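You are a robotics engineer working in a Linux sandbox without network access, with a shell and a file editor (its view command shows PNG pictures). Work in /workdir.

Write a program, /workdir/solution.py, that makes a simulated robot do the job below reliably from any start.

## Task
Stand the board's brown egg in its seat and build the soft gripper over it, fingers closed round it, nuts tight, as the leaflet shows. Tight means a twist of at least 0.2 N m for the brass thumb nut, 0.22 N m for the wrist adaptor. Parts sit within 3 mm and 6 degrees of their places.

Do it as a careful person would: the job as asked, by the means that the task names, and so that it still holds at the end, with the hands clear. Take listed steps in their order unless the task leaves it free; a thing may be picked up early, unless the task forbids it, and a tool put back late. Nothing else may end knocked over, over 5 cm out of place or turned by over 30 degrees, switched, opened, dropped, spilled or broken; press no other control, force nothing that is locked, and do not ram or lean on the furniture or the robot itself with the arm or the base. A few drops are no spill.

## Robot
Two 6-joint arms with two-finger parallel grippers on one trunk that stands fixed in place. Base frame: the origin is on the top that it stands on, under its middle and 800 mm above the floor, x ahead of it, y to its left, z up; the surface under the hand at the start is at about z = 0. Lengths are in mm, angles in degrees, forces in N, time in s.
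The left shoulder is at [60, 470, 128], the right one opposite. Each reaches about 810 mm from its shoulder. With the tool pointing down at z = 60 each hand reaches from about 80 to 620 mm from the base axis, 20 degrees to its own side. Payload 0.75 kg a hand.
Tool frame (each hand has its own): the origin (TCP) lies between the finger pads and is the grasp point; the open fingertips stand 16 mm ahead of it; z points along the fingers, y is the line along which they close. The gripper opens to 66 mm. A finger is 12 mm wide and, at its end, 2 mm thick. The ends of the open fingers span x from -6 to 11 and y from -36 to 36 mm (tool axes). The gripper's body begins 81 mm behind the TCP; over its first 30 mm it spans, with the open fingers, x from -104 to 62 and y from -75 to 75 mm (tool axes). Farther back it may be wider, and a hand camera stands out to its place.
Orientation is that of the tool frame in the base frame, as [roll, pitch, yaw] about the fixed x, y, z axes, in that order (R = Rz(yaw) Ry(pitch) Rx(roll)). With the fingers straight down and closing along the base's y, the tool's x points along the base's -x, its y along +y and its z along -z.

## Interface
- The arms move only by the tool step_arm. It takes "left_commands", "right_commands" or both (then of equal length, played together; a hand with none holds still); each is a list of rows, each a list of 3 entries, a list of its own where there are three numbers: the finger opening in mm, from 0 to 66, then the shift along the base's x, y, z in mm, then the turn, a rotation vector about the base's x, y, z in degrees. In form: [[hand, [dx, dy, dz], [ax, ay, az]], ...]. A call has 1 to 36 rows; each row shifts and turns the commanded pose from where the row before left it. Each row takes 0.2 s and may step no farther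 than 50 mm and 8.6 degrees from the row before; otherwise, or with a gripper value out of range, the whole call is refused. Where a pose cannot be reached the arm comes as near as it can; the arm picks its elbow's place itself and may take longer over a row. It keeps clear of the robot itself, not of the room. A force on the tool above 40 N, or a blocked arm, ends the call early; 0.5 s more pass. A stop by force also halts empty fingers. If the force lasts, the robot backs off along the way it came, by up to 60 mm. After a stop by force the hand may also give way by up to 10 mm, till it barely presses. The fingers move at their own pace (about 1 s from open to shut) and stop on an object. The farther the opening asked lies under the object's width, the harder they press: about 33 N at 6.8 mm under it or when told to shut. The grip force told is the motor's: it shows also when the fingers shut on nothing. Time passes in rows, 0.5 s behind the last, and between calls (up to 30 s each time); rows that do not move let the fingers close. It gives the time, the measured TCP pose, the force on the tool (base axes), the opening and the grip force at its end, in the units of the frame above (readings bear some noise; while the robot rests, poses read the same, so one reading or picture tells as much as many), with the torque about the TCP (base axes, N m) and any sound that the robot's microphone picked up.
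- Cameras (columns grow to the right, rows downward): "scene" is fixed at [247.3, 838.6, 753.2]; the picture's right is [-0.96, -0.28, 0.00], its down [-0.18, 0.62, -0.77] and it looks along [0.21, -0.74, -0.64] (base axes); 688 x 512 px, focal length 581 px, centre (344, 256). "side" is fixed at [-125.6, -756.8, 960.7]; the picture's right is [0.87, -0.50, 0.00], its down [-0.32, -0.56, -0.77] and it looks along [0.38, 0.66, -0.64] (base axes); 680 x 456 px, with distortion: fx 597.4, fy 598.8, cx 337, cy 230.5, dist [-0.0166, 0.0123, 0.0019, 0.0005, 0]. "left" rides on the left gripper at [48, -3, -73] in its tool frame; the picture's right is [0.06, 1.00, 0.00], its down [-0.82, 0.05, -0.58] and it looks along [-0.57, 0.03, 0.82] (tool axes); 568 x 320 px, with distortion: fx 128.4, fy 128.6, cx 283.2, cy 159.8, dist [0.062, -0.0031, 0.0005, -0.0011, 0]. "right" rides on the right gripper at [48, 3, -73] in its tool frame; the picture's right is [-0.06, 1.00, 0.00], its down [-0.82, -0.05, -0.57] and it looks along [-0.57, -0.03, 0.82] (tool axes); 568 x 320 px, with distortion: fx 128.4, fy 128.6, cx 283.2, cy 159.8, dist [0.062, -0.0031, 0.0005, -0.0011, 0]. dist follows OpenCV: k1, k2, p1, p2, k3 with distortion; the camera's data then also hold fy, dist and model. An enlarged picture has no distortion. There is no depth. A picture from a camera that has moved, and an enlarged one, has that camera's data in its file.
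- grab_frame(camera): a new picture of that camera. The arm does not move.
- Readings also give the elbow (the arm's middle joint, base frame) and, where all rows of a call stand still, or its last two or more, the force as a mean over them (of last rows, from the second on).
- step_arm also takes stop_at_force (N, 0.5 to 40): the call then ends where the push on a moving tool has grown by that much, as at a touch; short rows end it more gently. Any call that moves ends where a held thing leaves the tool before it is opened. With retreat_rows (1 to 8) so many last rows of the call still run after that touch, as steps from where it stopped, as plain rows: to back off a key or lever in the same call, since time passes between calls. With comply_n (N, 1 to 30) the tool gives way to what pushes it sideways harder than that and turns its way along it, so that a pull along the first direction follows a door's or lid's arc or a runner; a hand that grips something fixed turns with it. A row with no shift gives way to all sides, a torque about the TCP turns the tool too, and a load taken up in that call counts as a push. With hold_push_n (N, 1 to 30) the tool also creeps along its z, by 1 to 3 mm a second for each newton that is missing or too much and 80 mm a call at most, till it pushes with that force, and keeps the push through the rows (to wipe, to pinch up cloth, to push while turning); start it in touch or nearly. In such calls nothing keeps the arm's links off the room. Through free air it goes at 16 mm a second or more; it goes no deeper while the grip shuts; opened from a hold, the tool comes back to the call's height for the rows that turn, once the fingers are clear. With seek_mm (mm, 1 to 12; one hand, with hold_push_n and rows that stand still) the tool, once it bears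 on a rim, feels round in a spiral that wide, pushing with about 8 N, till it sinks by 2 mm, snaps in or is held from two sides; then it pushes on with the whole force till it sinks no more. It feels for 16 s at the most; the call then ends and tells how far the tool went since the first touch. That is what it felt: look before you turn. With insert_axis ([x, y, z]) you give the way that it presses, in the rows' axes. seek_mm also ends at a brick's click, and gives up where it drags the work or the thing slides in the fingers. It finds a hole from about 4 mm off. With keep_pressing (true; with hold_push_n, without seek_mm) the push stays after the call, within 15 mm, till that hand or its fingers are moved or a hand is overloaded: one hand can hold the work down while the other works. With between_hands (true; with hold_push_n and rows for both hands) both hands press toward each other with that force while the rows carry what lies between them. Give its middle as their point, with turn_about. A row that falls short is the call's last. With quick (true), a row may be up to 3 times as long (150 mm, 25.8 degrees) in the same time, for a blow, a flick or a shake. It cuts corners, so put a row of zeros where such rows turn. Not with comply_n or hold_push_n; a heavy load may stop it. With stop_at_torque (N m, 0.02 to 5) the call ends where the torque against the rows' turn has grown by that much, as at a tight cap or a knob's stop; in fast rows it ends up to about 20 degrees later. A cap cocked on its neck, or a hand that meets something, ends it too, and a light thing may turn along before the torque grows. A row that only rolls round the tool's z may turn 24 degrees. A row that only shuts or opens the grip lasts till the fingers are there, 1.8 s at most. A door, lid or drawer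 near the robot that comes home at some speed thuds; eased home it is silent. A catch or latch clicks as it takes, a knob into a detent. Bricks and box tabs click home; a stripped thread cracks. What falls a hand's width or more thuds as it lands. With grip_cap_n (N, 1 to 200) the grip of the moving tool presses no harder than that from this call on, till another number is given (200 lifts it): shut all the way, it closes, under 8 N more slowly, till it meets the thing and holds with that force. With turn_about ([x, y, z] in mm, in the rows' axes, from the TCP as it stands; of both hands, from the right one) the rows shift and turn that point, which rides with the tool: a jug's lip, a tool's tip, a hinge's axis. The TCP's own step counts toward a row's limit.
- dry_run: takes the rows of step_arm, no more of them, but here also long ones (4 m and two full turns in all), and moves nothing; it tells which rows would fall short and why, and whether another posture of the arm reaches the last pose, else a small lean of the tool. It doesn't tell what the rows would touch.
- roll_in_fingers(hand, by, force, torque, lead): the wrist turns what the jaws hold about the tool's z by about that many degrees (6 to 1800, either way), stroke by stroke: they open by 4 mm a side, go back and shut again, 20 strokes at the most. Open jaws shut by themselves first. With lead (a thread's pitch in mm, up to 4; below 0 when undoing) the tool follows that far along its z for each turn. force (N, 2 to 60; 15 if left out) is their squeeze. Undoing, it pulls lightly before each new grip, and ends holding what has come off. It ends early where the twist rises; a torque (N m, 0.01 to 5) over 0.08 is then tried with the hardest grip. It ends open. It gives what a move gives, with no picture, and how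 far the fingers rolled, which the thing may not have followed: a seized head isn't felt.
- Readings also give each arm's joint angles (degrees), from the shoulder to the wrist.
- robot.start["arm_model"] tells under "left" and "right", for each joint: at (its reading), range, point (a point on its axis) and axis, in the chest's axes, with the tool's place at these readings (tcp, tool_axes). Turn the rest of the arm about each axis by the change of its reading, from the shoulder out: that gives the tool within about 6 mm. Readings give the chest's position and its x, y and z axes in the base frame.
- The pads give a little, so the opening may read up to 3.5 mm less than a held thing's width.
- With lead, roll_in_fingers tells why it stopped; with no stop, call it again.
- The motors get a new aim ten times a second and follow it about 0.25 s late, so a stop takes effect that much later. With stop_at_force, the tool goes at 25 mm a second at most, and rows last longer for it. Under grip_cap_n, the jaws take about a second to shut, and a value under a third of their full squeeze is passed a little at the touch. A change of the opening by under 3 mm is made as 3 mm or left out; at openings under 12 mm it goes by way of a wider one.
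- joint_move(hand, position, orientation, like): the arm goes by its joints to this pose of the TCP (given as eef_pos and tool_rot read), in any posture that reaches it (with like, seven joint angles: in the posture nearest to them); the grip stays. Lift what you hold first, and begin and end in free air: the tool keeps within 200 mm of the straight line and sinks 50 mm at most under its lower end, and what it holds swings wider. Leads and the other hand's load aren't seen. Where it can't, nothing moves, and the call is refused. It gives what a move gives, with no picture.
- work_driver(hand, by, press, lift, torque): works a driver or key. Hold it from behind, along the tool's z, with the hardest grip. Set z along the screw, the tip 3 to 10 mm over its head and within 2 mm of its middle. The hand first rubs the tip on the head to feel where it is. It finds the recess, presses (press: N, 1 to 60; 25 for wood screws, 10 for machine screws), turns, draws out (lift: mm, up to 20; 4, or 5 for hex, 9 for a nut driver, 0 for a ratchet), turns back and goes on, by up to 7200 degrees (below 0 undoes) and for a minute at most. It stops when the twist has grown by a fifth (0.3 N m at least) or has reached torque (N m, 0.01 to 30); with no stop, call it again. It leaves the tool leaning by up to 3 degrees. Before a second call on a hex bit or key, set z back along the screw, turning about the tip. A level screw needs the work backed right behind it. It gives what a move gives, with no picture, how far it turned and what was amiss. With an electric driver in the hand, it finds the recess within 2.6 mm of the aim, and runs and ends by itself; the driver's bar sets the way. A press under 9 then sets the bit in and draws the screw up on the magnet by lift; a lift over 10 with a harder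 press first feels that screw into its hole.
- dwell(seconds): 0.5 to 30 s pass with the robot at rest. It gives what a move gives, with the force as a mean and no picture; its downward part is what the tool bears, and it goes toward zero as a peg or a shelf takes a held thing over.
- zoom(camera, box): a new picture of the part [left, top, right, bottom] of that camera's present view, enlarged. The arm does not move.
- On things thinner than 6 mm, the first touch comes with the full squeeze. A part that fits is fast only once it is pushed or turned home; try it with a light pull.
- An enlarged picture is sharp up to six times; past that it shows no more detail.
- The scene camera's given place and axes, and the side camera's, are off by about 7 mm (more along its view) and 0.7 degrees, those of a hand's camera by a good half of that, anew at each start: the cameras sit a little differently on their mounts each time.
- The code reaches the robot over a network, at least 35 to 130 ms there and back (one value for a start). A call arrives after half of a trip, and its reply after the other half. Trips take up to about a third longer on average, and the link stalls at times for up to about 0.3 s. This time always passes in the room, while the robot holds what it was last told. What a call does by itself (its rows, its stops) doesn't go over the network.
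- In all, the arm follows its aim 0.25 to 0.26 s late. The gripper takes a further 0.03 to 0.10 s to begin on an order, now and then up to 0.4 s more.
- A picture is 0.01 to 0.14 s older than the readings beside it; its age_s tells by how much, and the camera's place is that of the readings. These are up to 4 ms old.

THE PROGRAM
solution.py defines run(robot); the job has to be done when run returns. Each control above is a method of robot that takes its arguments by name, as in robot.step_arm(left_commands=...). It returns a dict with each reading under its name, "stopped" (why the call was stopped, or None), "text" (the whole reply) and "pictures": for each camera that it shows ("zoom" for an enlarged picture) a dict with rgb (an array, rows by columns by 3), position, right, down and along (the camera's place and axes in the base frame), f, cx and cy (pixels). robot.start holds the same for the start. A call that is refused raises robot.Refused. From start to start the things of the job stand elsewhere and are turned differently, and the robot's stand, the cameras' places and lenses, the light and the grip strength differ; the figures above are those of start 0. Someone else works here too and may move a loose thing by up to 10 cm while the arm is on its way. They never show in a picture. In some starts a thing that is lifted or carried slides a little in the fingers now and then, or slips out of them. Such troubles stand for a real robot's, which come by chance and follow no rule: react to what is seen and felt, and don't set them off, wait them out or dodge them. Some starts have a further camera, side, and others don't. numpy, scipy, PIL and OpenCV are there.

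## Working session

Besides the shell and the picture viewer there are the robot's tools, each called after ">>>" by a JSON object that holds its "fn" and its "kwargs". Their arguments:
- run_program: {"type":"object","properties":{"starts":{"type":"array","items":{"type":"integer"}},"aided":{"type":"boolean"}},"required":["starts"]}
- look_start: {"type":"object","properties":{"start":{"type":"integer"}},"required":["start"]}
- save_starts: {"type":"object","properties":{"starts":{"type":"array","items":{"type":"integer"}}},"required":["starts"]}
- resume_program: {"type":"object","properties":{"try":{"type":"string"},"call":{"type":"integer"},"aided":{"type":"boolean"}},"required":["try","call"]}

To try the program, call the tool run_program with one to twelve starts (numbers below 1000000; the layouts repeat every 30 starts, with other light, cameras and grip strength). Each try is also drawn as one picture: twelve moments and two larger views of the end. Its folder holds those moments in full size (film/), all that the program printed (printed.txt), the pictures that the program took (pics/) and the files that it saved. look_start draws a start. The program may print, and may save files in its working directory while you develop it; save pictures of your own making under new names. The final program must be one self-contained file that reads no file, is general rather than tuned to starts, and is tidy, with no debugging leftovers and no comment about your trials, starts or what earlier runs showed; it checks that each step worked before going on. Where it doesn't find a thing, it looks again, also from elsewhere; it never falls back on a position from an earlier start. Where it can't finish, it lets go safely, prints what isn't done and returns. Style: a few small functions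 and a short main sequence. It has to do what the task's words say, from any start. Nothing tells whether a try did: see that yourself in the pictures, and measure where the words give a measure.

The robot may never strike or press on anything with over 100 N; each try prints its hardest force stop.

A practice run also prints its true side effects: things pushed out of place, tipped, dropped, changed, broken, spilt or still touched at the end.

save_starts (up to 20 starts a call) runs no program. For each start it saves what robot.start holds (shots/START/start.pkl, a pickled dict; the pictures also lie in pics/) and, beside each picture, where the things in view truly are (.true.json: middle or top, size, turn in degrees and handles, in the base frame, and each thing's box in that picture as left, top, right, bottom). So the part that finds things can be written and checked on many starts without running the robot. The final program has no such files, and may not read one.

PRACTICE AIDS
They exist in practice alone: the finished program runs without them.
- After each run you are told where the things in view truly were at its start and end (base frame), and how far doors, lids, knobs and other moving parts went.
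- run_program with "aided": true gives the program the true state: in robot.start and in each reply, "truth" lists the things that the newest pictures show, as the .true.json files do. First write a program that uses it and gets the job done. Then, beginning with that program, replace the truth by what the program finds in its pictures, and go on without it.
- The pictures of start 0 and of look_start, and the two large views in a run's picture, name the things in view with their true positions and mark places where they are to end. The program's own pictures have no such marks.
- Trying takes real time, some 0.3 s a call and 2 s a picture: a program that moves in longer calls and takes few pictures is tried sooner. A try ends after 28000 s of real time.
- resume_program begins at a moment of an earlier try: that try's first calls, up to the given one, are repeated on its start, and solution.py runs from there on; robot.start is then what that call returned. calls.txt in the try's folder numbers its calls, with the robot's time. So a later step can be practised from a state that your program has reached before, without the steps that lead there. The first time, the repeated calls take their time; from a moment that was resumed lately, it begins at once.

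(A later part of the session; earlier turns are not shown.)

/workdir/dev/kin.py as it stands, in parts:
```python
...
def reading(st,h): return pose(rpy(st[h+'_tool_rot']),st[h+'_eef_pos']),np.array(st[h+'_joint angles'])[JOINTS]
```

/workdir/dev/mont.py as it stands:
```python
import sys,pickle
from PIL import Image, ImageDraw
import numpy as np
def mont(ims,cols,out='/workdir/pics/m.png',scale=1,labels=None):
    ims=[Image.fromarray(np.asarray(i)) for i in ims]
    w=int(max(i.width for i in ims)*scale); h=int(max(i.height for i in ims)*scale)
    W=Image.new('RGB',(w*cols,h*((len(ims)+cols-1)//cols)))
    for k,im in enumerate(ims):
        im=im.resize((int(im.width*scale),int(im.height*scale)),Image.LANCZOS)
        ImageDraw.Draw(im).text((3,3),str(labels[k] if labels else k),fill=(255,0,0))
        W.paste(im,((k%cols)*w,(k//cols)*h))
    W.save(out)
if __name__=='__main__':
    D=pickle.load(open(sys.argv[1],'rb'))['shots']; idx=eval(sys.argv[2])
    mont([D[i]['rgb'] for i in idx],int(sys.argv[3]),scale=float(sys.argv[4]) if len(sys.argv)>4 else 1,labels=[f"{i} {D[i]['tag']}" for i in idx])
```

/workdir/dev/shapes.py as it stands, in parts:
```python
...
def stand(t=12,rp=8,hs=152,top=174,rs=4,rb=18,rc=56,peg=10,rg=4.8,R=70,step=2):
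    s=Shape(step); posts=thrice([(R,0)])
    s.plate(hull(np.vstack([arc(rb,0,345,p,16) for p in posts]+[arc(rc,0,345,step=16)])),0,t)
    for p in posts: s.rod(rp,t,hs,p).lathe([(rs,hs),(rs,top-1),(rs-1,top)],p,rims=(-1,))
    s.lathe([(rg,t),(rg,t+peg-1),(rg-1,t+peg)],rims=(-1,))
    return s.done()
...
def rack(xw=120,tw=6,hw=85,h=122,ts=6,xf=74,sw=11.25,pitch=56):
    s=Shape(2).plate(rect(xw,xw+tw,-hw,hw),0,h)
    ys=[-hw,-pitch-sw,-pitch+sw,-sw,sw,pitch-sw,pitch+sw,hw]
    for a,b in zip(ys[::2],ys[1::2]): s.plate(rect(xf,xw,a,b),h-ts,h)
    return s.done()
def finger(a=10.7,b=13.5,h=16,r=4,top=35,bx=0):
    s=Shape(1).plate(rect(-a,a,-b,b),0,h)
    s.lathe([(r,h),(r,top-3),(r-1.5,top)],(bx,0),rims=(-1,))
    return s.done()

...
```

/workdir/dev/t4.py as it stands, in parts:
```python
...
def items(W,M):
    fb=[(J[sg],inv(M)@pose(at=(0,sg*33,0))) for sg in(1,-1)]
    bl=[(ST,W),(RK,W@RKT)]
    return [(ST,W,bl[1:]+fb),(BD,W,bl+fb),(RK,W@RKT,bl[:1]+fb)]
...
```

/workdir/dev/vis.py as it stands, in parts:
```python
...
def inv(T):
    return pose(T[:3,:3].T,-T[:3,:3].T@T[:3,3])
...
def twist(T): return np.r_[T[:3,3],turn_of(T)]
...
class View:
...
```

View /workdir/pics/m.png

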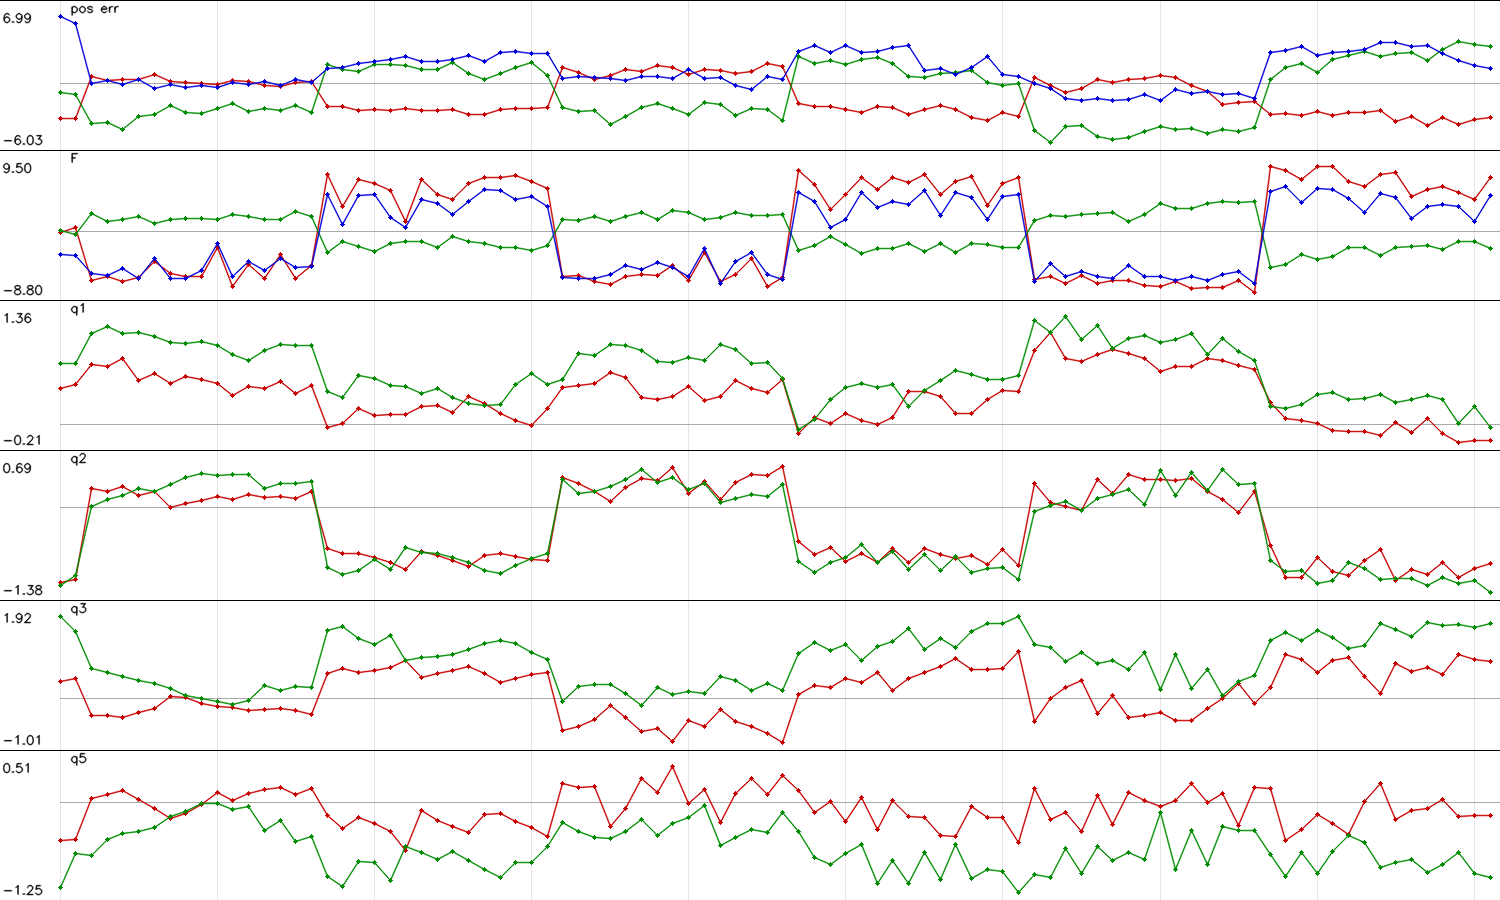

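```bash
cd /workdir; python3 - <<'E'
import json,glob,collections
import numpy as np
parts=['egg seat','test egg','gripper palm','bellows finger','seal ring','air manifold','brass thumb nut','wrist adaptor','inlet coupling','trial stand']
C=collections.defaultdict(set); P=collections.defaultdict(list)
for s in range(30):
    th={}
    for f in glob.glob(f'shots/{s}/pics/*.true.json'):
        for t in json.load(open(f))['things']: th[t['name'],tuple(t['centre'])]=t
    st=[t for t in th.values() if t['name']=='trial stand'][0]['centre']; o=np.array([st[0]-16,st[1],0])
    for t in th.values():
        c=np.array(t['centre'])
        if t['name'] in parts: P[t['name']].append((s,*(c-o).astype(int),*c[:2].astype(int),t.get('tilt')))
        else: C[t['name']].add((tuple((c-o).round(-1).astype(int).tolist()),tuple(int(x) for x in t['size'])))
for k,v in C.items(): print(k,len(v),sorted(v)[:7])
for k,v in P.items():
    a=np.array([x[1:6] for x in v]); print(k,len(v),a.min(0),a.max(0))
print('off board')
for k,v in P.items():
    print(k,[tuple(int(i) for i in x[:4])+(x[6],) for x in v if not(-110<x[1]<140 and abs(x[2])<295) and k!='gripper palm'])
E
```

```text
Traceback (most recent call last):
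  File "<stdin>", line 9, in <module>
IndexError: list index out of range
```

```bash
cd /workdir; cat > dev/truth.py <<'E'
import json,glob
import numpy as np
PARTS=['egg seat','test egg','gripper palm','bellows finger','seal ring','air manifold','brass thumb nut','wrist adaptor','inlet coupling','trial stand']
def truth(s):
    th={}
    for f in glob.glob(f'/workdir/shots/{s%30}/pics/*.true.json'):
        for t in json.load(open(f))['things']: th[t['name'],tuple(t['centre'])]=t
    th=list(th.values())
    st=[t for t in th if t['name']=='trial stand']
    if st: o=np.array([st[0]['centre'][0]-16,st[0]['centre'][1],0.])
    else:
        f=[t['centre'] for t in th if t['name']=='bellows finger']; o=np.array([f[0][0]-97,np.mean(f,0)[1]+200,0.])
    return np.round(o/10)*10,th
E
cd dev; python3 - <<'E'
import collections
from truth import *
C=collections.defaultdict(set); P=collections.defaultdict(list); O=[]
for s in range(30):
    o,th=truth(s); O.append((s,int(o[0]),int(o[1])))
    for t in th:
        c=np.array(t['centre'])
        if t['name'] in PARTS: P[t['name']].append((s,*(c-o).astype(int),*c[:2].astype(int),t.get('tilt')))
        else: C[t['name']].add((tuple((c-o).round(-1).astype(int).tolist()),tuple(int(x) for x in t['size'])))
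print(O)
for k,v in C.items(): print(k,len(v),sorted(v)[:5])
for k,v in P.items():
    a=np.array([x[1:6] for x in v]); print(k,len(v),a.min(0),a.max(0))
print('off board')
for k,v in P.items():
    print(k,[tuple(int(i) for i in x[:4])+(x[6],) for x in v if not(-110<x[1]<140 and abs(x[2])<295) and k!='gripper palm'])
E
```

```text
Traceback (most recent call last):
  File "<stdin>", line 9, in <module>
KeyError: 'size'
```

```bash
cd /workdir/dev; python3 - <<'E'
import collections
from truth import *
C=collections.defaultdict(set); P=collections.defaultdict(list); O=[]
for s in range(30):
    o,th=truth(s); O.append((s,int(o[0]),int(o[1])))
    for t in th:
        c=np.array(t['centre'])
        if t['name'] in PARTS: P[t['name']].append((s,*(c-o).astype(int),*c[:2].astype(int),t.get('tilt')))
        else: C[t['name']].add((tuple((c-o).round(-1).astype(int).tolist()),tuple(int(x) for x in t.get('size',[]))))
print(O)
for k,v in C.items(): print(k,len(v),sorted(v)[:4])
for k,v in P.items():
    a=np.array([x[1:6] for x in v]); print(k,len(v),a.min(0),a.max(0))
print('off board')
for k,v in P.items():
    print(k,' '.join(str(tuple(int(i) for i in x[:4])+(x[6] and int(x[6]),)).replace(' ','') for x in v if not(-110<x[1]<140 and abs(x[2])<295) and k!='gripper palm'))
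E
```

```text
[(0, 360, 100), (1, 360, 0), (2, 360, -50), (3, 310, 0), (4, 360, 0), (5, 360, 0), (6, 360, 50), (7, 360, 100), (8, 310, 50), (9, 360, 0), (10, 310, 100), (11, 360, 50), (12, 360, 50), (13, 360, 250), (14, 360, 50), (15, 360, 50), (16, 310, 50), (17, 360, 0), (18, 360, 50), (19, 360, -50), (20, 310, 0), (21, 360, -50), (22, 360, -50), (23, 360, -50), (24, 360, 50), (25, 360, -50), (26, 360, -50), (27, 310, 50), (28, 310, 50), (29, 310, 50)]
left soft finger tip 1 [((-60, -750, 110), ())]
left soft finger upper link 1 [((-60, -750, 80), ())]
small brown mushroom 1 [((-40, 470, 20), (45, 44, 35))]
egg seat 30 [-144 -191   18  169 -141] [143 268  37 503 318]
test egg 30 [-287   -4   20   73  -35] [205 268  53 565 427]
gripper palm 30 [ 66 178  52 376 150] [147 293  52 507 506]
bellows finger 90 [  96 -256  109  406 -306] [  97 -144  109  457  106]
seal ring 89 [-168 -320    5  154 -370] [159 213  28 519 325]
air manifold 30 [-133 -317   21  178 -317] [ 37 -45  29 397   5]
brass thumb nut 90 [-170 -168    8  156 -114] [155 315  30 515 448]
wrist adaptor 30 [-159 -344   21  163 -394] [160 -19  45 517  31]
inlet coupling 30 [-181  -79    7  129  -50] [162 311  31 522 561]
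trial stand 27 [ 16   0 110 326 -50] [ 16   0 110 376 250]
off board
egg seat (0,-141,105,18,83) (1,-143,31,18,90) (10,-114,109,37,0) (11,-144,126,18,90) (12,-141,-24,18,83) (17,-112,134,37,0) (18,-139,-36,18,90) (20,-141,80,18,83) (22,143,17,37,0) (25,-141,166,18,84)
test egg (1,-287,232,20,100) (3,197,23,34,88) (9,-113,-4,51,0) (10,-235,228,20,99) (11,-167,235,20,99) (13,-156,177,20,107) (17,196,67,33,107) (25,205,15,33,107) (27,204,80,33,107)
gripper palm 
bellows finger 
seal ring (0,158,-256,21,90) (1,142,-144,28,0) (2,154,-136,23,41) (3,73,-317,12,90) (3,141,-166,28,0) (4,154,-86,22,33) (6,142,-213,28,0) (6,159,-22,21,90) (8,154,-188,19,0) (9,-23,-318,10,180) (9,54,-319,10,180) (11,131,-297,28,0) (11,79,-313,12,81) (13,-168,75,5,0) (13,130,-314,11,68) (15,-135,60,5,180) (15,154,-129,21,22) (16,153,-145,23,41) (16,-156,-290,7,90) (17,-135,-203,5,0) (18,86,-314,12,90) (19,142,-43,28,0) (22,158,-254,21,90) (23,133,-320,10,180) (25,-126,-274,7,90) (26,153,-257,21,90) (26,-128,-88,7,90) (27,153,30,19,0) (27,157,-250,21,90) (29,-111,-91,28,0)
air manifold (5,-116,-172,29,25) (6,-133,-136,21,25) (7,-122,-175,26,30) (15,-120,-240,27,27) (17,-27,-317,23,19) (28,-132,-45,22,25) (29,-132,-169,22,24)
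brass thumb nut (4,77,309,25,43) (5,-164,132,8,180) (8,81,315,27,90) (8,-110,-74,30,0) (8,141,-90,30,0) (9,-149,76,8,180) (11,-152,-75,8,180) (12,56,313,27,90) (12,-53,312,21,0) (15,-153,176,8,180) (15,155,-74,25,48) (16,-114,293,30,0) (18,83,309,25,43) (20,36,311,25,42) (21,144,96,30,0) (22,-157,117,8,180) (24,-170,20,8,180) (25,12,309,23,14) (25,-146,254,8,180) (26,-112,65,30,0) (27,-154,28,8,180) (28,153,30,26,53) (29,-131,236,13,90)
wrist adaptor (1,-107,-336,21,90) (10,-79,-296,45,0) (11,-156,-277,21,90) (12,-65,-339,26,90) (13,-145,-279,21,90) (14,-159,-248,21,90) (15,-112,-19,45,0) (17,141,-48,45,0) (19,124,-340,26,90) (20,15,-340,26,90) (23,157,-50,42,21) (25,-70,-344,26,90) (26,-110,-288,45,0) (27,-147,-56,21,90) (28,-101,-297,45,0) (29,160,-289,42,17)
inlet coupling (0,-165,156,7,88) (3,-112,18,30,88) (4,154,70,27,114) (6,64,310,26,112) (7,-114,-36,30,86) (8,-181,112,7,90) (12,-112,-79,30,88) (13,6,311,21,90) (14,-28,297,31,84) (15,162,131,21,88) (16,69,298,31,88) (22,-170,275,7,88) (24,-168,-33,7,90) (26,-110,158,30,90)
trial stand 
```

```bash
cd /workdir/dev; python3 - <<'E'
from kin import *
import pickle
np.set_printoptions(suppress=True,linewidth=190,precision=3)
D=pickle.load(open('../runs/006_start0/shots.pkl','rb'))
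print({k:v for k,v in D['start']['pictures']['left'].items() if k!='rgb'})
for i in (28,29,30,31,32,37,2):
    p=D['shots'][i]; v=View(p); h=p['cam']
    T=inv(reading(p['st'],h)[0])@v.T if h in('left','right') else v.T
    print(h,p['tag'],p['box'] and np.round(p['box']),p['rgb'].shape,p['f'],p['cx'],p['cy'],twist(T))
print({k:v for k,v in D['shots'][30].items() if k not in('rgb','st','truth')})
print(twist(View(D['start']['pictures']['scene']).T))
print(twist(inv(reading(D['start'],'left')[0])@View(D['start']['pictures']['left']).T))
E
```

```text
{'position': array([265.5, 161.7, 331.7]), 'right': array([-0.057,  0.998,  0.018]), 'down': array([0.826, 0.037, 0.563]), 'along': array([ 0.561,  0.047, -0.826]), 'f': 128.4, 'cx': 283.2, 'cy': 159.8, 'fy': 128.6, 'dist': array([ 0.062, -0.003,  0.001, -0.001,  0.   ]), 'model': 'radial', 'age_s': 0.045}
side air manifold [283. 290. 396. 366.] (455, 680, 3) 3583.0 323.7 -354.4 [-125.6   -756.8    960.7   -126.461   33.877  -15.779]
side wrist adaptor [328. 325. 441. 401.] (455, 680, 3) 3585.6 56.4 -567.2 [-125.6   -756.8    960.7   -126.461   33.877  -15.779]
left egg seat [216.  63. 358. 143.] (319, 568, 3) 523.2 267.5 382.8 [ 48.058  -2.835 -72.996 -28.08  -26.442  83.54 ]
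left test egg [216.  61. 358. 141.] (319, 568, 3) 523.2 268.7 391.0 [ 47.532  -3.204 -72.777 -28.07  -26.437  83.618]
left gripper palm [140.  25. 424. 185.] (319, 568, 3) 268.5 285.3 265.6 [ 47.946  -3.293 -72.39  -28.106 -26.465  83.558]
left grip66 [142.  76. 426. 236.] (319, 568, 3) 262.2 282.2 166.5 [ 47.422  -3.11  -72.912 -28.016 -26.458  83.577]
scene static [254. 161. 529. 366.] (512, 688, 3) 1452.3 224.5 237.2 [247.3   838.6   753.2   -22.001 155.762 -72.544]
{'position': array([186.5, 200.7, 171.9]), 'right': array([-0.058,  0.998, -0.011]), 'down': array([0.812, 0.053, 0.582]), 'along': array([ 0.581,  0.024, -0.813]), 'f': 523.2, 'cx': 267.5, 'cy': 382.8, 'age_s': 0.028, 'cam': 'left', 'tag': 'egg seat', 'box': [np.float64(216.28420282829973), np.float64(63.305502345814915), np.float64(358.2842028282997), np.float64(143.30550234581492)]}
[247.3   838.6   753.2   -22.001 155.762 -72.544]
[ 48.339  -3.287 -73.218 -28.094 -26.448  83.578]
```

```bash
cd /workdir/dev; rm -f ../pics/m.png; python3 - <<'E'
import pickle
from mont import mont
ims=[]
for s,c in((0,'side'),(1,'scene'),(13,'side'),(22,'scene'),(10,'scene'),(3,'side')):
    ims.append(pickle.load(open(f'../shots/{s}/start.pkl','rb'))['pictures'][c]['rgb'])
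mont(ims,3,scale=.85)
E
```

```text
(no output)
```

View /workdir/pics/m.png

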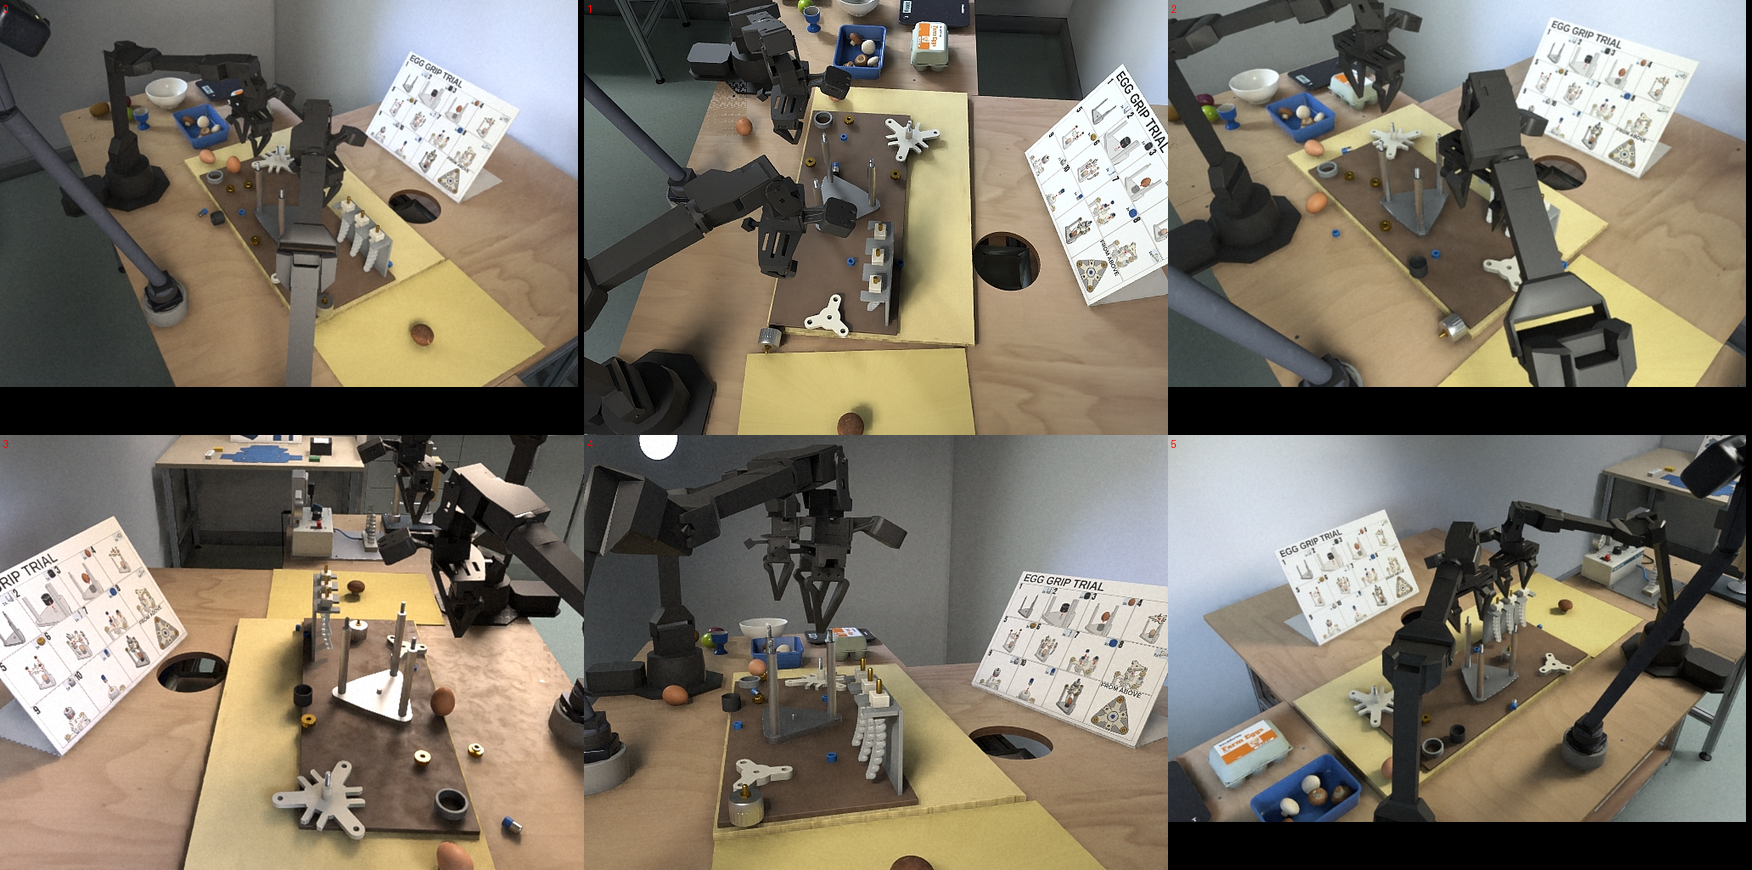

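```bash
mkdir -p /workdir/src; cd /workdir/src; cat > a_geometry.py <<'E'
"""Builds the soft gripper on its trial stand, round the board's egg.

Every thing is a small model of edges and convex solids. The models are fitted to the edges in the camera
pictures, and one Kalman filter keeps the places of the things together with the errors of arms and cameras.
Lengths are in mm, angles in degrees, and poses are 4 x 4 matrices, often stacked.
"""
from collections import namedtuple
from functools import lru_cache

import cv2
import numpy as np
from scipy.spatial import ConvexHull
from scipy.spatial.transform import Rotation

cv2.setNumThreads(1)
X, Y, Z = np.eye(3)
norm = np.linalg.norm


class Setback(Exception):
    """A step did not work out. It may be tried again."""


# ---------------------------------------------------------------------------------------------- geometry

def unit(v):
    return v / np.maximum(norm(v, axis=-1, keepdims=True), 1e-12)


def angle(a, b):
    return np.degrees(np.arccos(np.clip((unit(a) * unit(b)).sum(-1), -1, 1)))


def frame(axes, at):
    T = np.zeros(np.broadcast_shapes(np.shape(axes)[:-2], np.shape(at)[:-1]) + (4, 4))
    T[..., :3, :3], T[..., :3, 3], T[..., 3, 3] = axes, at, 1
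    return T


def pose(turn=(0, 0, 0), at=(0, 0, 0)):
    """The pose with this rotation vector and this origin."""
    axes = Rotation.from_rotvec(np.reshape(turn, (-1, 3)), degrees=True).as_matrix()
    return frame(axes.reshape(np.shape(turn) + (3,)), at)


def about(axis, degrees):
    return pose(np.multiply.outer(degrees, axis))


def along(axis, distance):
    return frame(np.eye(3), np.multiply.outer(distance, axis))


def inv(T):
    axes = T[..., :3, :3].swapaxes(-1, -2)
    return frame(axes, -(axes @ T[..., :3, 3:])[..., 0])


def move(T, points):
    if np.ndim(points) == 1:
        return T[..., :3, :3] @ points + T[..., :3, 3]
    return points @ T[..., :3, :3].swapaxes(-1, -2) + T[..., None, :3, 3]


def twist(T):
    """Origin and rotation vector of a pose, as six numbers."""
    turn = Rotation.from_matrix(T[..., :3, :3].reshape(-1, 3, 3)).as_rotvec(degrees=True)
    return np.concatenate([T[..., :3, 3], turn.reshape(T.shape[:-2] + (3,))], -1)


def untwist(six):
    return pose(six[..., 3:], six[..., :3])


def adjoint(T):
    """Carries a small twist from the frame T to the frame that T is given in."""
    axes = T[:3, :3]
    return np.block([[axes, np.radians(np.cross(T[:3, 3], axes.T).T)], [np.zeros((3, 3)), axes]])


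def swing(a, b):
    """The smallest turn that takes direction a to direction b."""
    return pose(unit(np.cross(a, b) + 1e-9 * X) * np.expand_dims(angle(a, b), -1))


def pivot(point, T):
    """The motion T, carried out about a point."""
    return pose(at=point) @ T @ pose(at=-np.asarray(point))


def spread(*sigmas):
    return np.diag(np.square(np.hstack(sigmas)).astype(float))


def combine(a, b):
    """All products of two stacks of poses."""
    return (a.reshape(-1, 1, 4, 4) @ b.reshape(1, -1, 4, 4)).reshape(-1, 4, 4)


def arc(radius, first=0, last=330, at=(0, 0), step=30):
    a = np.radians(np.linspace(first, last, int(np.ceil(abs(last - first) / step)) + 1))
    return np.c_[np.cos(a), np.sin(a)] * radius + at


def turned(outline, degrees):
    return np.asarray(outline, float) @ about(Z, degrees)[:2, :2].T


def thrice(outline):
    return np.vstack([turned(outline, a) for a in (0, 120, 240)])


def rect(x0, x1, y0, y1):
    return np.array([[x0, y0], [x1, y0], [x1, y1], [x0, y1]], float)


E
cat > b_shapes.py <<'E'
# ------------------------------------------------------------------------------------------------ shapes

class Shape:
    """Edges to look for, and convex solids that hide things and must not be hit."""

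    def __init__(self, step=1.0):
        self.step = step
        self.edges = np.zeros((0, 10))  # point, tangent, outward, length
        self.rounds = np.zeros((0, 7))  # axis x and y, radius, z, normal r and z, length
        self.corners, self.faces, self.tints = [], [], []

    def line(self, a, b, outward):
        a, b = np.array([a, b], float)
        count = max(1, round(norm(b - a) / self.step))
        points = a + (np.arange(count)[:, None] + .5) / count * (b - a)
        rest = np.r_[unit(b - a), unit(np.array(outward, float)), norm(b - a) / count]
        self.edges = np.vstack([self.edges, np.c_[points, np.tile(rest, (count, 1))]])
        return self

    def circle(self, radius, z, outward, at=(0, 0)):
        count = max(16, round(2 * np.pi * radius / self.step))
        ray = move(about(Z, np.arange(count) * 360 / count), X)
        self.edges = np.vstack([self.edges, np.c_[
            ray * radius + (*at, z), np.cross(Z, ray), unit(outward[0] * ray + outward[1] * Z),
            np.full(count, 2 * np.pi * radius / count)]])
        return self

    def hole(self, radius, z, side, at=(0, 0)):
        return self.circle(radius, z, (0, side), at)

    def solid(self, points, tint=None):
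        hull = ConvexHull(points)
        self.corners.append(hull.points[hull.vertices])
        self.faces.append(hull.equations[np.unique(hull.equations.round(3) + 0., True, axis=0)[1]])
        self.tints.append(tint)
        return self

    def block(self, outline, z0, z1, tint=None):
        return self.solid([(*p, z) for p in outline for z in (z0, z1)], tint)

    def rim(self, outline, z0, z1):
        """The edges of a plate whose outline runs anticlockwise."""
        points = outline[norm(outline - np.roll(outline, 1, 0), axis=1) > 1e-3]
        after = np.roll(points, -1, 0)
        normals = turned(unit(after - points), -90)
        for p, q, n, before in zip(points, after, normals, np.roll(normals, 1, 0)):
            self.line((*p, z0), (*q, z0), (*n, -1)).line((*p, z1), (*q, z1), (*n, 1))
            if n @ before < .8:
                self.line((*p, z0), (*p, z1), (*(n + before), 0))
        return self

    def plate(self, outline, z0, z1, tint=None):
        return self.rim(outline, z0, z1).block(outline, z0, z1, tint)

    def lathe(self, profile, tint=None, at=(0, 0), rims=(-1,)):
        """A convex body of revolution. The profile lists radius and height from the bottom up."""
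        profile = np.array(profile, float)
        for a, b in zip(profile, profile[1:]):
            count = max(1, round(norm(b - a) / self.step))
            points = a + (np.arange(count)[:, None] + .5) / count * (b - a)
            rest = np.r_[turned(unit(b - a), -90), norm(b - a) / count]
            self.rounds = np.vstack([self.rounds, np.c_[np.tile(at, (count, 1)), points,
                                                        np.tile(rest, (count, 1))]])
        for i in rims:
            self.circle(*profile[i], (1, -1 if i == 0 else 1), at)
        kept = profile[np.unique(np.linspace(0, len(profile) - 1, 7).round().astype(int))]
        return self.solid([(*p, z) for radius, z in kept for p in arc(radius, at=at)], tint)

    def rod(self, radius, z0, z1, tint=None, at=(0, 0), rims=(0, -1)):
        return self.lathe([(radius, z0), (radius, z1)], tint, at, rims)

    def pin(self, radius, z0, z1, tint=None, at=(0, 0), taper=(1, 1)):
        return self.lathe([(radius, z0), (radius, z1 - taper[1]), (radius - taper[0], z1)], tint, at)

    def done(self):
        most = max(map(len, self.faces))
        self.planes = np.array([np.resize(f, (most, 4)) for f in self.faces], np.float32)
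        middles = [(c.min(0) + c.max(0)) / 2 for c in self.corners]
        self.balls = np.array([(*m, norm(c - m, axis=1).max()) for m, c in zip(middles, self.corners)])
        self.points = np.vstack(self.corners)
        self.middle = (self.points.min(0) + self.points.max(0)) / 2
        self.radius = norm(self.points - self.middle, axis=1).max()
        return self

    def hides(self, points, eye):
        """Which of the points the solids hide from the eye."""
        rays, middles = eye - points, self.balls[:, :3]
        t = np.clip((middles @ rays.T - (points * rays).sum(1)) / (rays * rays).sum(1), 0, 1)
        miss = points + t[..., None] * rays - middles[:, None]
        solid, i = np.nonzero((miss * miss).sum(2) < self.balls[:, 3:] ** 2)
        planes = self.planes[solid]
        a = np.einsum('nkj,nj->nk', planes[..., :3], points[i].astype(np.float32)) + planes[..., 3]
        b = (self.planes[..., :3] @ eye + self.planes[..., 3])[solid]
        t = a / np.where(abs(a - b) < 1e-9, -1e-9, a - b)
        hit = np.where(a > b, t, 0).max(1, initial=0) < np.where(a > b, 1, t).min(1, initial=1)
        return np.bincount(i[hit], minlength=len(points)) > 0

    def outline(self, eye):
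        """Points on the edges and contours that the eye sees, with outward normals and seen lengths."""
        points, tangents, outward = np.split(self.edges[:, :9], 3, 1)
        across = np.cross(tangents, unit(points - eye))
        across *= np.where((across * outward).sum(1) < 0, -1, 1)[:, None]
        found = [(points, unit(across), self.edges[:, 9] * norm(across, axis=1), outward)]
        x, y, radius, z, nr, nz, length = self.rounds.T
        cos = (nr * radius + nz * (z - eye[2])) / np.maximum(nr * np.hypot(eye[0] - x, eye[1] - y), 1e-9)
        seen = abs(cos) < .995
        for side in (1, -1):
            a = np.arctan2(eye[1] - y, eye[0] - x) + side * np.arccos(np.clip(cos, -1, 1))
            c, s = np.cos(a), np.sin(a)
            points, normals = np.c_[x + radius * c, y + radius * s, z], np.c_[nr * c, nr * s, nz]
            lengths = length * norm(np.cross(np.c_[-nz * c, -nz * s, nr], unit(points - eye)), axis=1)
            found.append((points[seen], normals[seen], lengths[seen], normals[seen]))
        points, normals, lengths, outward = map(np.concatenate, zip(*found))
        seen = ~self.hides(points + .25 * outward, eye)
        return points[seen], normals[seen], lengths[seen]


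POSTS = thrice([(70, 0)])
RACK_SLOTS = [(100, y) for y in (-256, -200, -144)]


def add_board(shape):
    """The board and its rack. The origin lies on the board, under the middle of the stand."""
    shape.plate(rect(-115, 144.5, -300, 300), -8, 0).plate(rect(120, 126, -285, -115), 0, 122)
    ends = [-285] + [y + side for _, y in RACK_SLOTS for side in (-11.25, 11.25)] + [-115]
    for a, b in zip(ends[::2], ends[1::2]):
        shape.plate(rect(74, 120, a, b), 116, 122)
    return shape


def add_stand(shape):
    foot = np.vstack([arc(18, 0, 345, post, 15) for post in POSTS] + [arc(56, 0, 345, step=15)])
    shape.plate(foot[ConvexHull(foot).vertices], 0, 12).pin(4.8, 12, 22)
    for post in POSTS:
        shape.rod(8, 12, 152, at=post).pin(4, 152, 174, at=post)
    return shape


def egg_shape():
    a = np.linspace(.04, np.pi - .04, 70)
    up = -np.cos(a)
    profile = np.c_[21.5 * np.sin(a) * (1 - .09 * up - .02 * up * up), 28.5 * (1 + up)]
    return Shape(1.5).lathe(profile, 'shell', rims=()).done()


def palm_shape():
    shape, tine = Shape(1.5), np.array([(32, -16), (56, -16), (56, -10.5), (52, -6.5), (28.8, -6.5)])
    fork = turned(np.vstack([tine, tine[::-1] * (1, -1)]), 60)
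    shape.rim(thrice(np.vstack([arc(12, -90, 90, (70, 0), 20), arc(35.8, 19.6, 33.4), fork,
                                arc(35.8, 86.6, 100.4)])), 0, 8).block(arc(28.8), 0, 8, 'white')
    for a, post in zip((0, 120, 240), POSTS):
        shape.block(turned([*arc(12, -90, 90, (70, 0), 45), (0, 12), (0, -12)], a), 0, 8, 'white')
        shape.hole(4.6, 8, 1, post)
        for side in (1, -1):
            shape.block(turned(np.r_[tine[1:4], [(15, -6.5), (15, -16)]] * (1, side), a + 60), 0, 8, 'white')
    return shape.rod(9, 8, 32, 'white').pin(4, 32, 58).done()


def manifold_shape():
    shape = Shape(1.5).block(arc(22), 0, 12, 'white').hole(4.8, 12, 1)
    shape.rim(thrice(np.vstack([arc(11, -90, 90, (40, 0), 20), arc(22, 30, 90, step=15)])), 0, 12)
    for a in (0, 120, 240):
        shape.block(turned([*arc(11, -90, 90, (40, 0), 45), (0, 11), (0, -11)], a), 0, 12, 'white')
        shape.hole(5.1, 12, 1, turned((40, 0), a))
    return shape.done()


def finger_shape():
    """The block and barb of a bellows finger. The bellows hang below and curl toward -x."""
    shape = Shape().plate(rect(-10.7, 10.7, -13.5, 13.5), 0, 16, 'white').pin(4, 16, 35, 'brass', taper=(1.5, 3))
    return shape.solid([(x + dx, y, z) for x, z in ((0, -10), (-3, -60), (-22, -107))
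                        for dx in (-10, 10) for y in (-11, 11)]).done()


@lru_cache(64)
def jaws_shape(opening):
    """The two fingers of a hand in the tool frame, with the parts of the hand that its camera sees."""
    shape = Shape()
    for side in (1, -1):
        def place(*points):
            return (np.array(points, float) + (0, opening / 2, 0)) * (1, side, 1)
        near, far, heel, back, root = place((9.03, -.1, 15.25), (-.81, -.1, 15.25), (9.03, 1.6, 15.25),
                                            (21.01, 27.74, -44), (-26.32, 7.11, -55))
        shape.line(near, far, (0, -side, 1)).line(near, heel, (1, 0, 1))
        shape.line(heel, back, (1, side, .5)).line(far, root, (-1, -side, 0))
        shape.solid([near, far, heel, far + heel - near, back, root, *place((22, 5.5, -44), (-26, 23, -55))])
        shape.solid(place(*[(x, y, z) for x, z in arc(10.8, 0, 345, (17.83, -51.81), 15) for y in (6, 45)]))
        shape.solid(place(*[(x, y, z) for x in (-26, 20) for y in (7, 45) for z in (-50, -80)]))
    return shape.block(rect(-60, 25, -90, 90), -90, -70).done()


BOARD, STAND = add_board(Shape(3)).done(), add_stand(Shape(2)).done()
STATION = add_stand(add_board(Shape(4))).done()
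EGG, PALM, MANIFOLD, FINGER = egg_shape(), palm_shape(), manifold_shape(), finger_shape()
SEAT = Shape().rod(18, 0, 28, 'black').hole(16, 28, 1).hole(5.2, 0, -1).done()
EGG_REST = Shape(1.5).rod(22, 0, 12).hole(17, 12, 1).done()
NUT = Shape(.7).rod(7.9, 0, 5, 'brass').rod(12.75, 5, 15, 'brass').hole(4.3, 15, 1).hole(4.3, 0, -1).done()
RING = Shape(.5).lathe([(7.5, 0), (8, .6), (8, 9.4), (7.5, 10)], 'blue', rims=(0, -1))
RING = RING.hole(4.3, 10, 1).hole(4.3, 0, -1).done()
ADAPTOR = Shape().rod(21, 0, 18, 'metal').rod(20, 18, 30, 'metal', rims=(-1,)).rod(6.7, 30, 33, 'brass')
ADAPTOR = ADAPTOR.pin(3.5, 33, 45, 'brass', taper=(1, 2)).hole(4.4, 0, -1).done()
COUPLING = Shape(.6).rod(7.4, 0, 13.5, 'metal').rod(8, 13.5, 26, 'blue').hole(4.5, 0, -1).done()


E
cat > c_vision.py <<'E'
# ------------------------------------------------------------------------------------------------ vision

Marks = namedtuple('Marks', 'points normals weights pixels across gain')
Fit = namedtuple('Fit', 'pose step info score seen')


class View:
    """A picture, with the pose that its camera had and the shapes that stood about."""

    def __init__(self, picture):
        self.rgb, self.dist = picture['rgb'], picture.get('dist')
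        self.focal = np.array([picture['f'], picture.get('fy', picture['f'])])
        self.centre = np.array([picture['cx'], picture['cy']]) - .5
        self.size = np.array(self.rgb.shape[1::-1])
        self.image = cv2.GaussianBlur(np.sqrt(self.rgb.astype(np.float32) + 4) * 16, (0, 0), .8)
        u, _, vt = np.linalg.svd(np.array([picture[k] for k in ('right', 'down', 'along')]).T)
        self.told = frame(u @ vt, picture['position'])
        self.pose, self.blockers, self.maps = self.told, [], {}

    def project(self, points):
        """The pixels of points in the camera's frame."""
        flat = points[..., :2] / np.maximum(points[..., 2:], 1e-3)
        if self.dist is not None:
            k1, k2, p1, p2, k3 = self.dist
            r2, a, b = np.minimum((flat ** 2).sum(-1, keepdims=True), 9), flat[..., :1], flat[..., 1:]
            flat = flat * (1 + k1 * r2 + k2 * r2 ** 2 + k3 * r2 ** 3) + np.concatenate(
                [2 * p1 * a * b + p2 * (r2 + 2 * a * a), p1 * (r2 + 2 * b * b) + 2 * p2 * a * b], -1)
        return flat * self.focal + self.centre

    def pixel(self, points):
        return self.project(move(inv(self.pose), points))

    def ray(self, pixel):
        """The direction in which a pixel of an enlarged picture looks."""
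        return self.pose[:3, :3] @ unit(np.r_[(pixel - self.centre) / self.focal, 1])

    def inside(self, pixels, margin=2):
        return ((pixels > margin) & (pixels < self.size - 1 - margin)).all(-1)

    def marks(self, shape, T, owner=None):
        """Where the edges of a shape at pose T would show."""
        eye, local = self.pose[:3, 3], inv(self.pose) @ T
        points, normals, lengths = shape.outline(move(inv(T), eye))
        seen = move(local, points)
        keep = np.flatnonzero(self.inside(self.project(seen)) & (seen[:, 2] > 15))
        for other, body, place in self.blockers:
            if other is not owner:
                probes = move(inv(place) @ T, points[keep] + .4 * normals[keep])
                origin = move(inv(place), eye)
                keep = keep[~body.hides(probes + .6 * unit(origin - probes), origin)]
        seen, outward = seen[keep], normals[keep] @ local[:3, :3].T
        pixels = self.project(seen)
        tangent = (self.project(seen + .05 * np.cross(outward, unit(seen))) - pixels) / .05
        across = unit(tangent[:, ::-1] * (1, -1))
        gain = ((self.project(seen + .05 * outward) - pixels) / .05 * across).sum(1)
        weights = np.minimum(lengths[keep] * norm(tangent, axis=1), 4) / 4
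        return Marks(points[keep], normals[keep], weights, pixels, across * np.sign(gain)[:, None], abs(gain))

    def peaks(self, marks, reach):
        """Offsets and strengths of the four best picture edges across each mark."""
        steps = np.arange(-reach - 1, reach + 1.01, .5)
        grid = marks.pixels[:, None] + steps[:, None] * marks.across[:, None]
        sideways = marks.across[:, None, ::-1] * (-1.5, 1.5)
        profile = sum(cv2.remap(self.image, (grid + k * sideways).astype(np.float32), None, cv2.INTER_LINEAR,
                                borderMode=cv2.BORDER_REPLICATE) for k in (-1, 0, 1)) / 3
        slope = norm(profile[:, 2:] - profile[:, :-2], axis=2)
        a, b, c = slope[:, :-2], slope[:, 1:-1], slope[:, 2:]
        peak = (b > a) & (b >= c)
        offsets = steps[2:-2] + peak * .25 * (a - c) / np.minimum(a - 2 * b + c, -1e-6)
        strengths = peak * (b * b / (b * b + 49)) ** 1.5
        best = np.argsort(-strengths / (1 + (steps[2:-2] / reach) ** 2), axis=1)[:, :4]
        return np.take_along_axis(offsets, best, 1), np.take_along_axis(strengths, best, 1)

    def edge_maps(self, shrink):
        """The strength of the edges in eight directions, in a shrunken copy of the picture."""
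        if shrink not in self.maps:
            image = cv2.resize(self.image, None, fx=1 / shrink, fy=1 / shrink, interpolation=cv2.INTER_AREA)
            gx, gy = (cv2.Sobel(image, -1, *d, scale=1 / 8) for d in ((1, 0), (0, 1)))
            xx, yy, xy = (gx * gx).sum(2), (gy * gy).sum(2), (gx * gy).sum(2)
            maps = []
            for a in np.arange(8, dtype=np.float32) * np.pi / 8:
                power = xx * np.cos(a) ** 2 + yy * np.sin(a) ** 2 + xy * np.sin(2 * a)
                edge = cv2.GaussianBlur((power / (xx + yy + 1e-6)) ** 3 * power / (power + 25), (0, 0), .8)
                maps.append(edge - .7 * cv2.blur(edge, (11, 11)))
            self.maps[shrink] = np.array(maps)
        return self.maps[shrink]

    def support(self, pixels, across, shrink):
        """The edge strength at these pixels, across these directions."""
        maps = self.edge_maps(shrink)
        u, v = np.moveaxis(((pixels + .5) / shrink).astype(int), -1, 0)
        way = np.round(np.arctan2(across[..., 1], across[..., 0]) / np.pi * 8).astype(int) % 8
        return maps[way, v.clip(0, maps.shape[1] - 1), u.clip(0, maps.shape[2] - 1)] * self.inside(pixels)

    def slide(self, marks, reach):
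        """The shift of up to reach pixels that lays the marks on the picture's edges, and how well."""
        shrink = int(np.clip(np.ceil(reach / 12), 1, 4))
        steps = np.arange(-(reach // shrink), reach // shrink + 1) * shrink
        shifts = np.stack(np.meshgrid(steps, steps), -1).reshape(-1, 2)
        few = slice(None, None, len(marks.weights) // 200 + 1)
        weights = marks.weights[few]
        scores = self.support(marks.pixels[few] + shifts[:, None], marks.across[few], shrink) @ weights
        scores *= (1 - .15 * (shifts ** 2).sum(1) / reach ** 2) / weights.sum()
        return shifts[scores.argmax()], scores.max()


def attraction(offsets, strengths, expected, sigma):
    """How far the nearby edges draw each mark, and how sure it is that there is one."""
    weights = strengths * np.exp(-.5 * ((offsets - expected[:, None]) / sigma) ** 2)
    total = weights.sum(1)
    return (weights * offsets).sum(1) / np.maximum(total, 1e-9) - expected, total / (total + .12)


def sensitivity(marks):
    """Pixels that each mark moves across its edge for a twist of the shape."""
    return np.c_[marks.normals, np.radians(np.cross(marks.points, marks.normals))] * marks.gain[:, None]


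def refine(shape, start, doubt, views, owner=None, widths=(4, 2, 1), guess=None, slack=0.01):
    """Fits a shape to the edges in the views. Its pose is start, with the covariance doubt.

    Each view may also be off by a shift of about slack (mm), and may show the outline a little too fat or thin.
    """
    size = 6 + 3 * len(views)
    x, prior = np.zeros(size), np.zeros((size, size))
    x[:6], prior[:6, :6] = 0 if guess is None else guess, np.linalg.inv(doubt + 1e-8 * np.eye(6))
    prior[6:, 6:] = np.linalg.inv(spread(*[(slack, slack, .12)] * len(views)))
    for width in widths:
        rows = []
        for i, view in enumerate(views):
            marks = view.marks(shape, start @ untwist(x[:6]), owner)
            if len(marks.weights) > 5:
                slope, own = np.zeros((len(marks.weights), size)), slice(6 + 3 * i, 9 + 3 * i)
                slope[:, :6] = sensitivity(marks)
                slope[:, own] = np.c_[marks.across * marks.gain[:, None], marks.gain + 2]
                marks = marks._replace(pixels=marks.pixels + marks.across * (slope[:, own] @ x[own])[:, None])
                rows.append((slope, marks.weights, *view.peaks(marks, int(2.5 * width + 1))))
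        if not rows:
            return Fit(start, np.zeros(6), np.zeros((6, 6)), 0, 0)
        slope, weights, offsets, strengths = map(np.concatenate, zip(*rows))
        step = np.zeros(size)
        for k in range(8):
            sigma = width * (1 - .05 * k)
            pull, sure = attraction(offsets, strengths, slope @ step, sigma)
            weighted = slope.T * weights * sure / max(sigma, 1) ** 2
            info = weighted @ slope + prior
            step += np.linalg.solve(info, weighted @ pull - prior @ (x + step)) * (1.5 if 0 < k < 6 else 1)
        x += step
    sure = attraction(offsets, strengths, slope @ step, 1)[1]
    info = info[:6, :6] - info[:6, 6:] @ np.linalg.solve(info[6:, 6:], info[6:, :6]) - prior[:6, :6]
    return Fit(start @ untwist(x[:6]), x[:6], info, weights @ sure / weights.sum(), weights.sum())


def track(shape, start, doubt, view, owner=None):
    """Fits a shape in one view, searching as widely as the doubt about its pose calls for."""
    marks = view.marks(shape, start, owner)
    if len(marks.weights) < 6:
        return Fit(start, np.zeros(6), np.zeros((6, 6)), 0, 0)
    slope = sensitivity(marks)
    blur = np.sqrt(np.average(((slope @ doubt) * slope).sum(1), weights=marks.weights))
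    widths = [w for w in (6, 4, 2.5) if w < 1.5 * blur] + [1.6, 1]
    fits = [refine(shape, start, doubt, [view], owner, widths)]
    if blur > 2.5:
        shift = view.slide(marks, int(min(3 * blur, 60)))[0]
        weighted = slope.T * marks.weights
        guess = np.linalg.solve(doubt @ weighted @ slope + np.eye(6), doubt @ weighted @ marks.across @ shift)
        fits.append(refine(shape, start, doubt, [view], owner, widths[-4:], guess))
    return max(fits, key=lambda fit: fit.score - .002 * surprise(fit, doubt))


def surprise(fit, doubt):
    return fit.step @ np.linalg.solve(doubt + 1e-6 * np.eye(6), fit.step)


E
```

```text
(no output)
```

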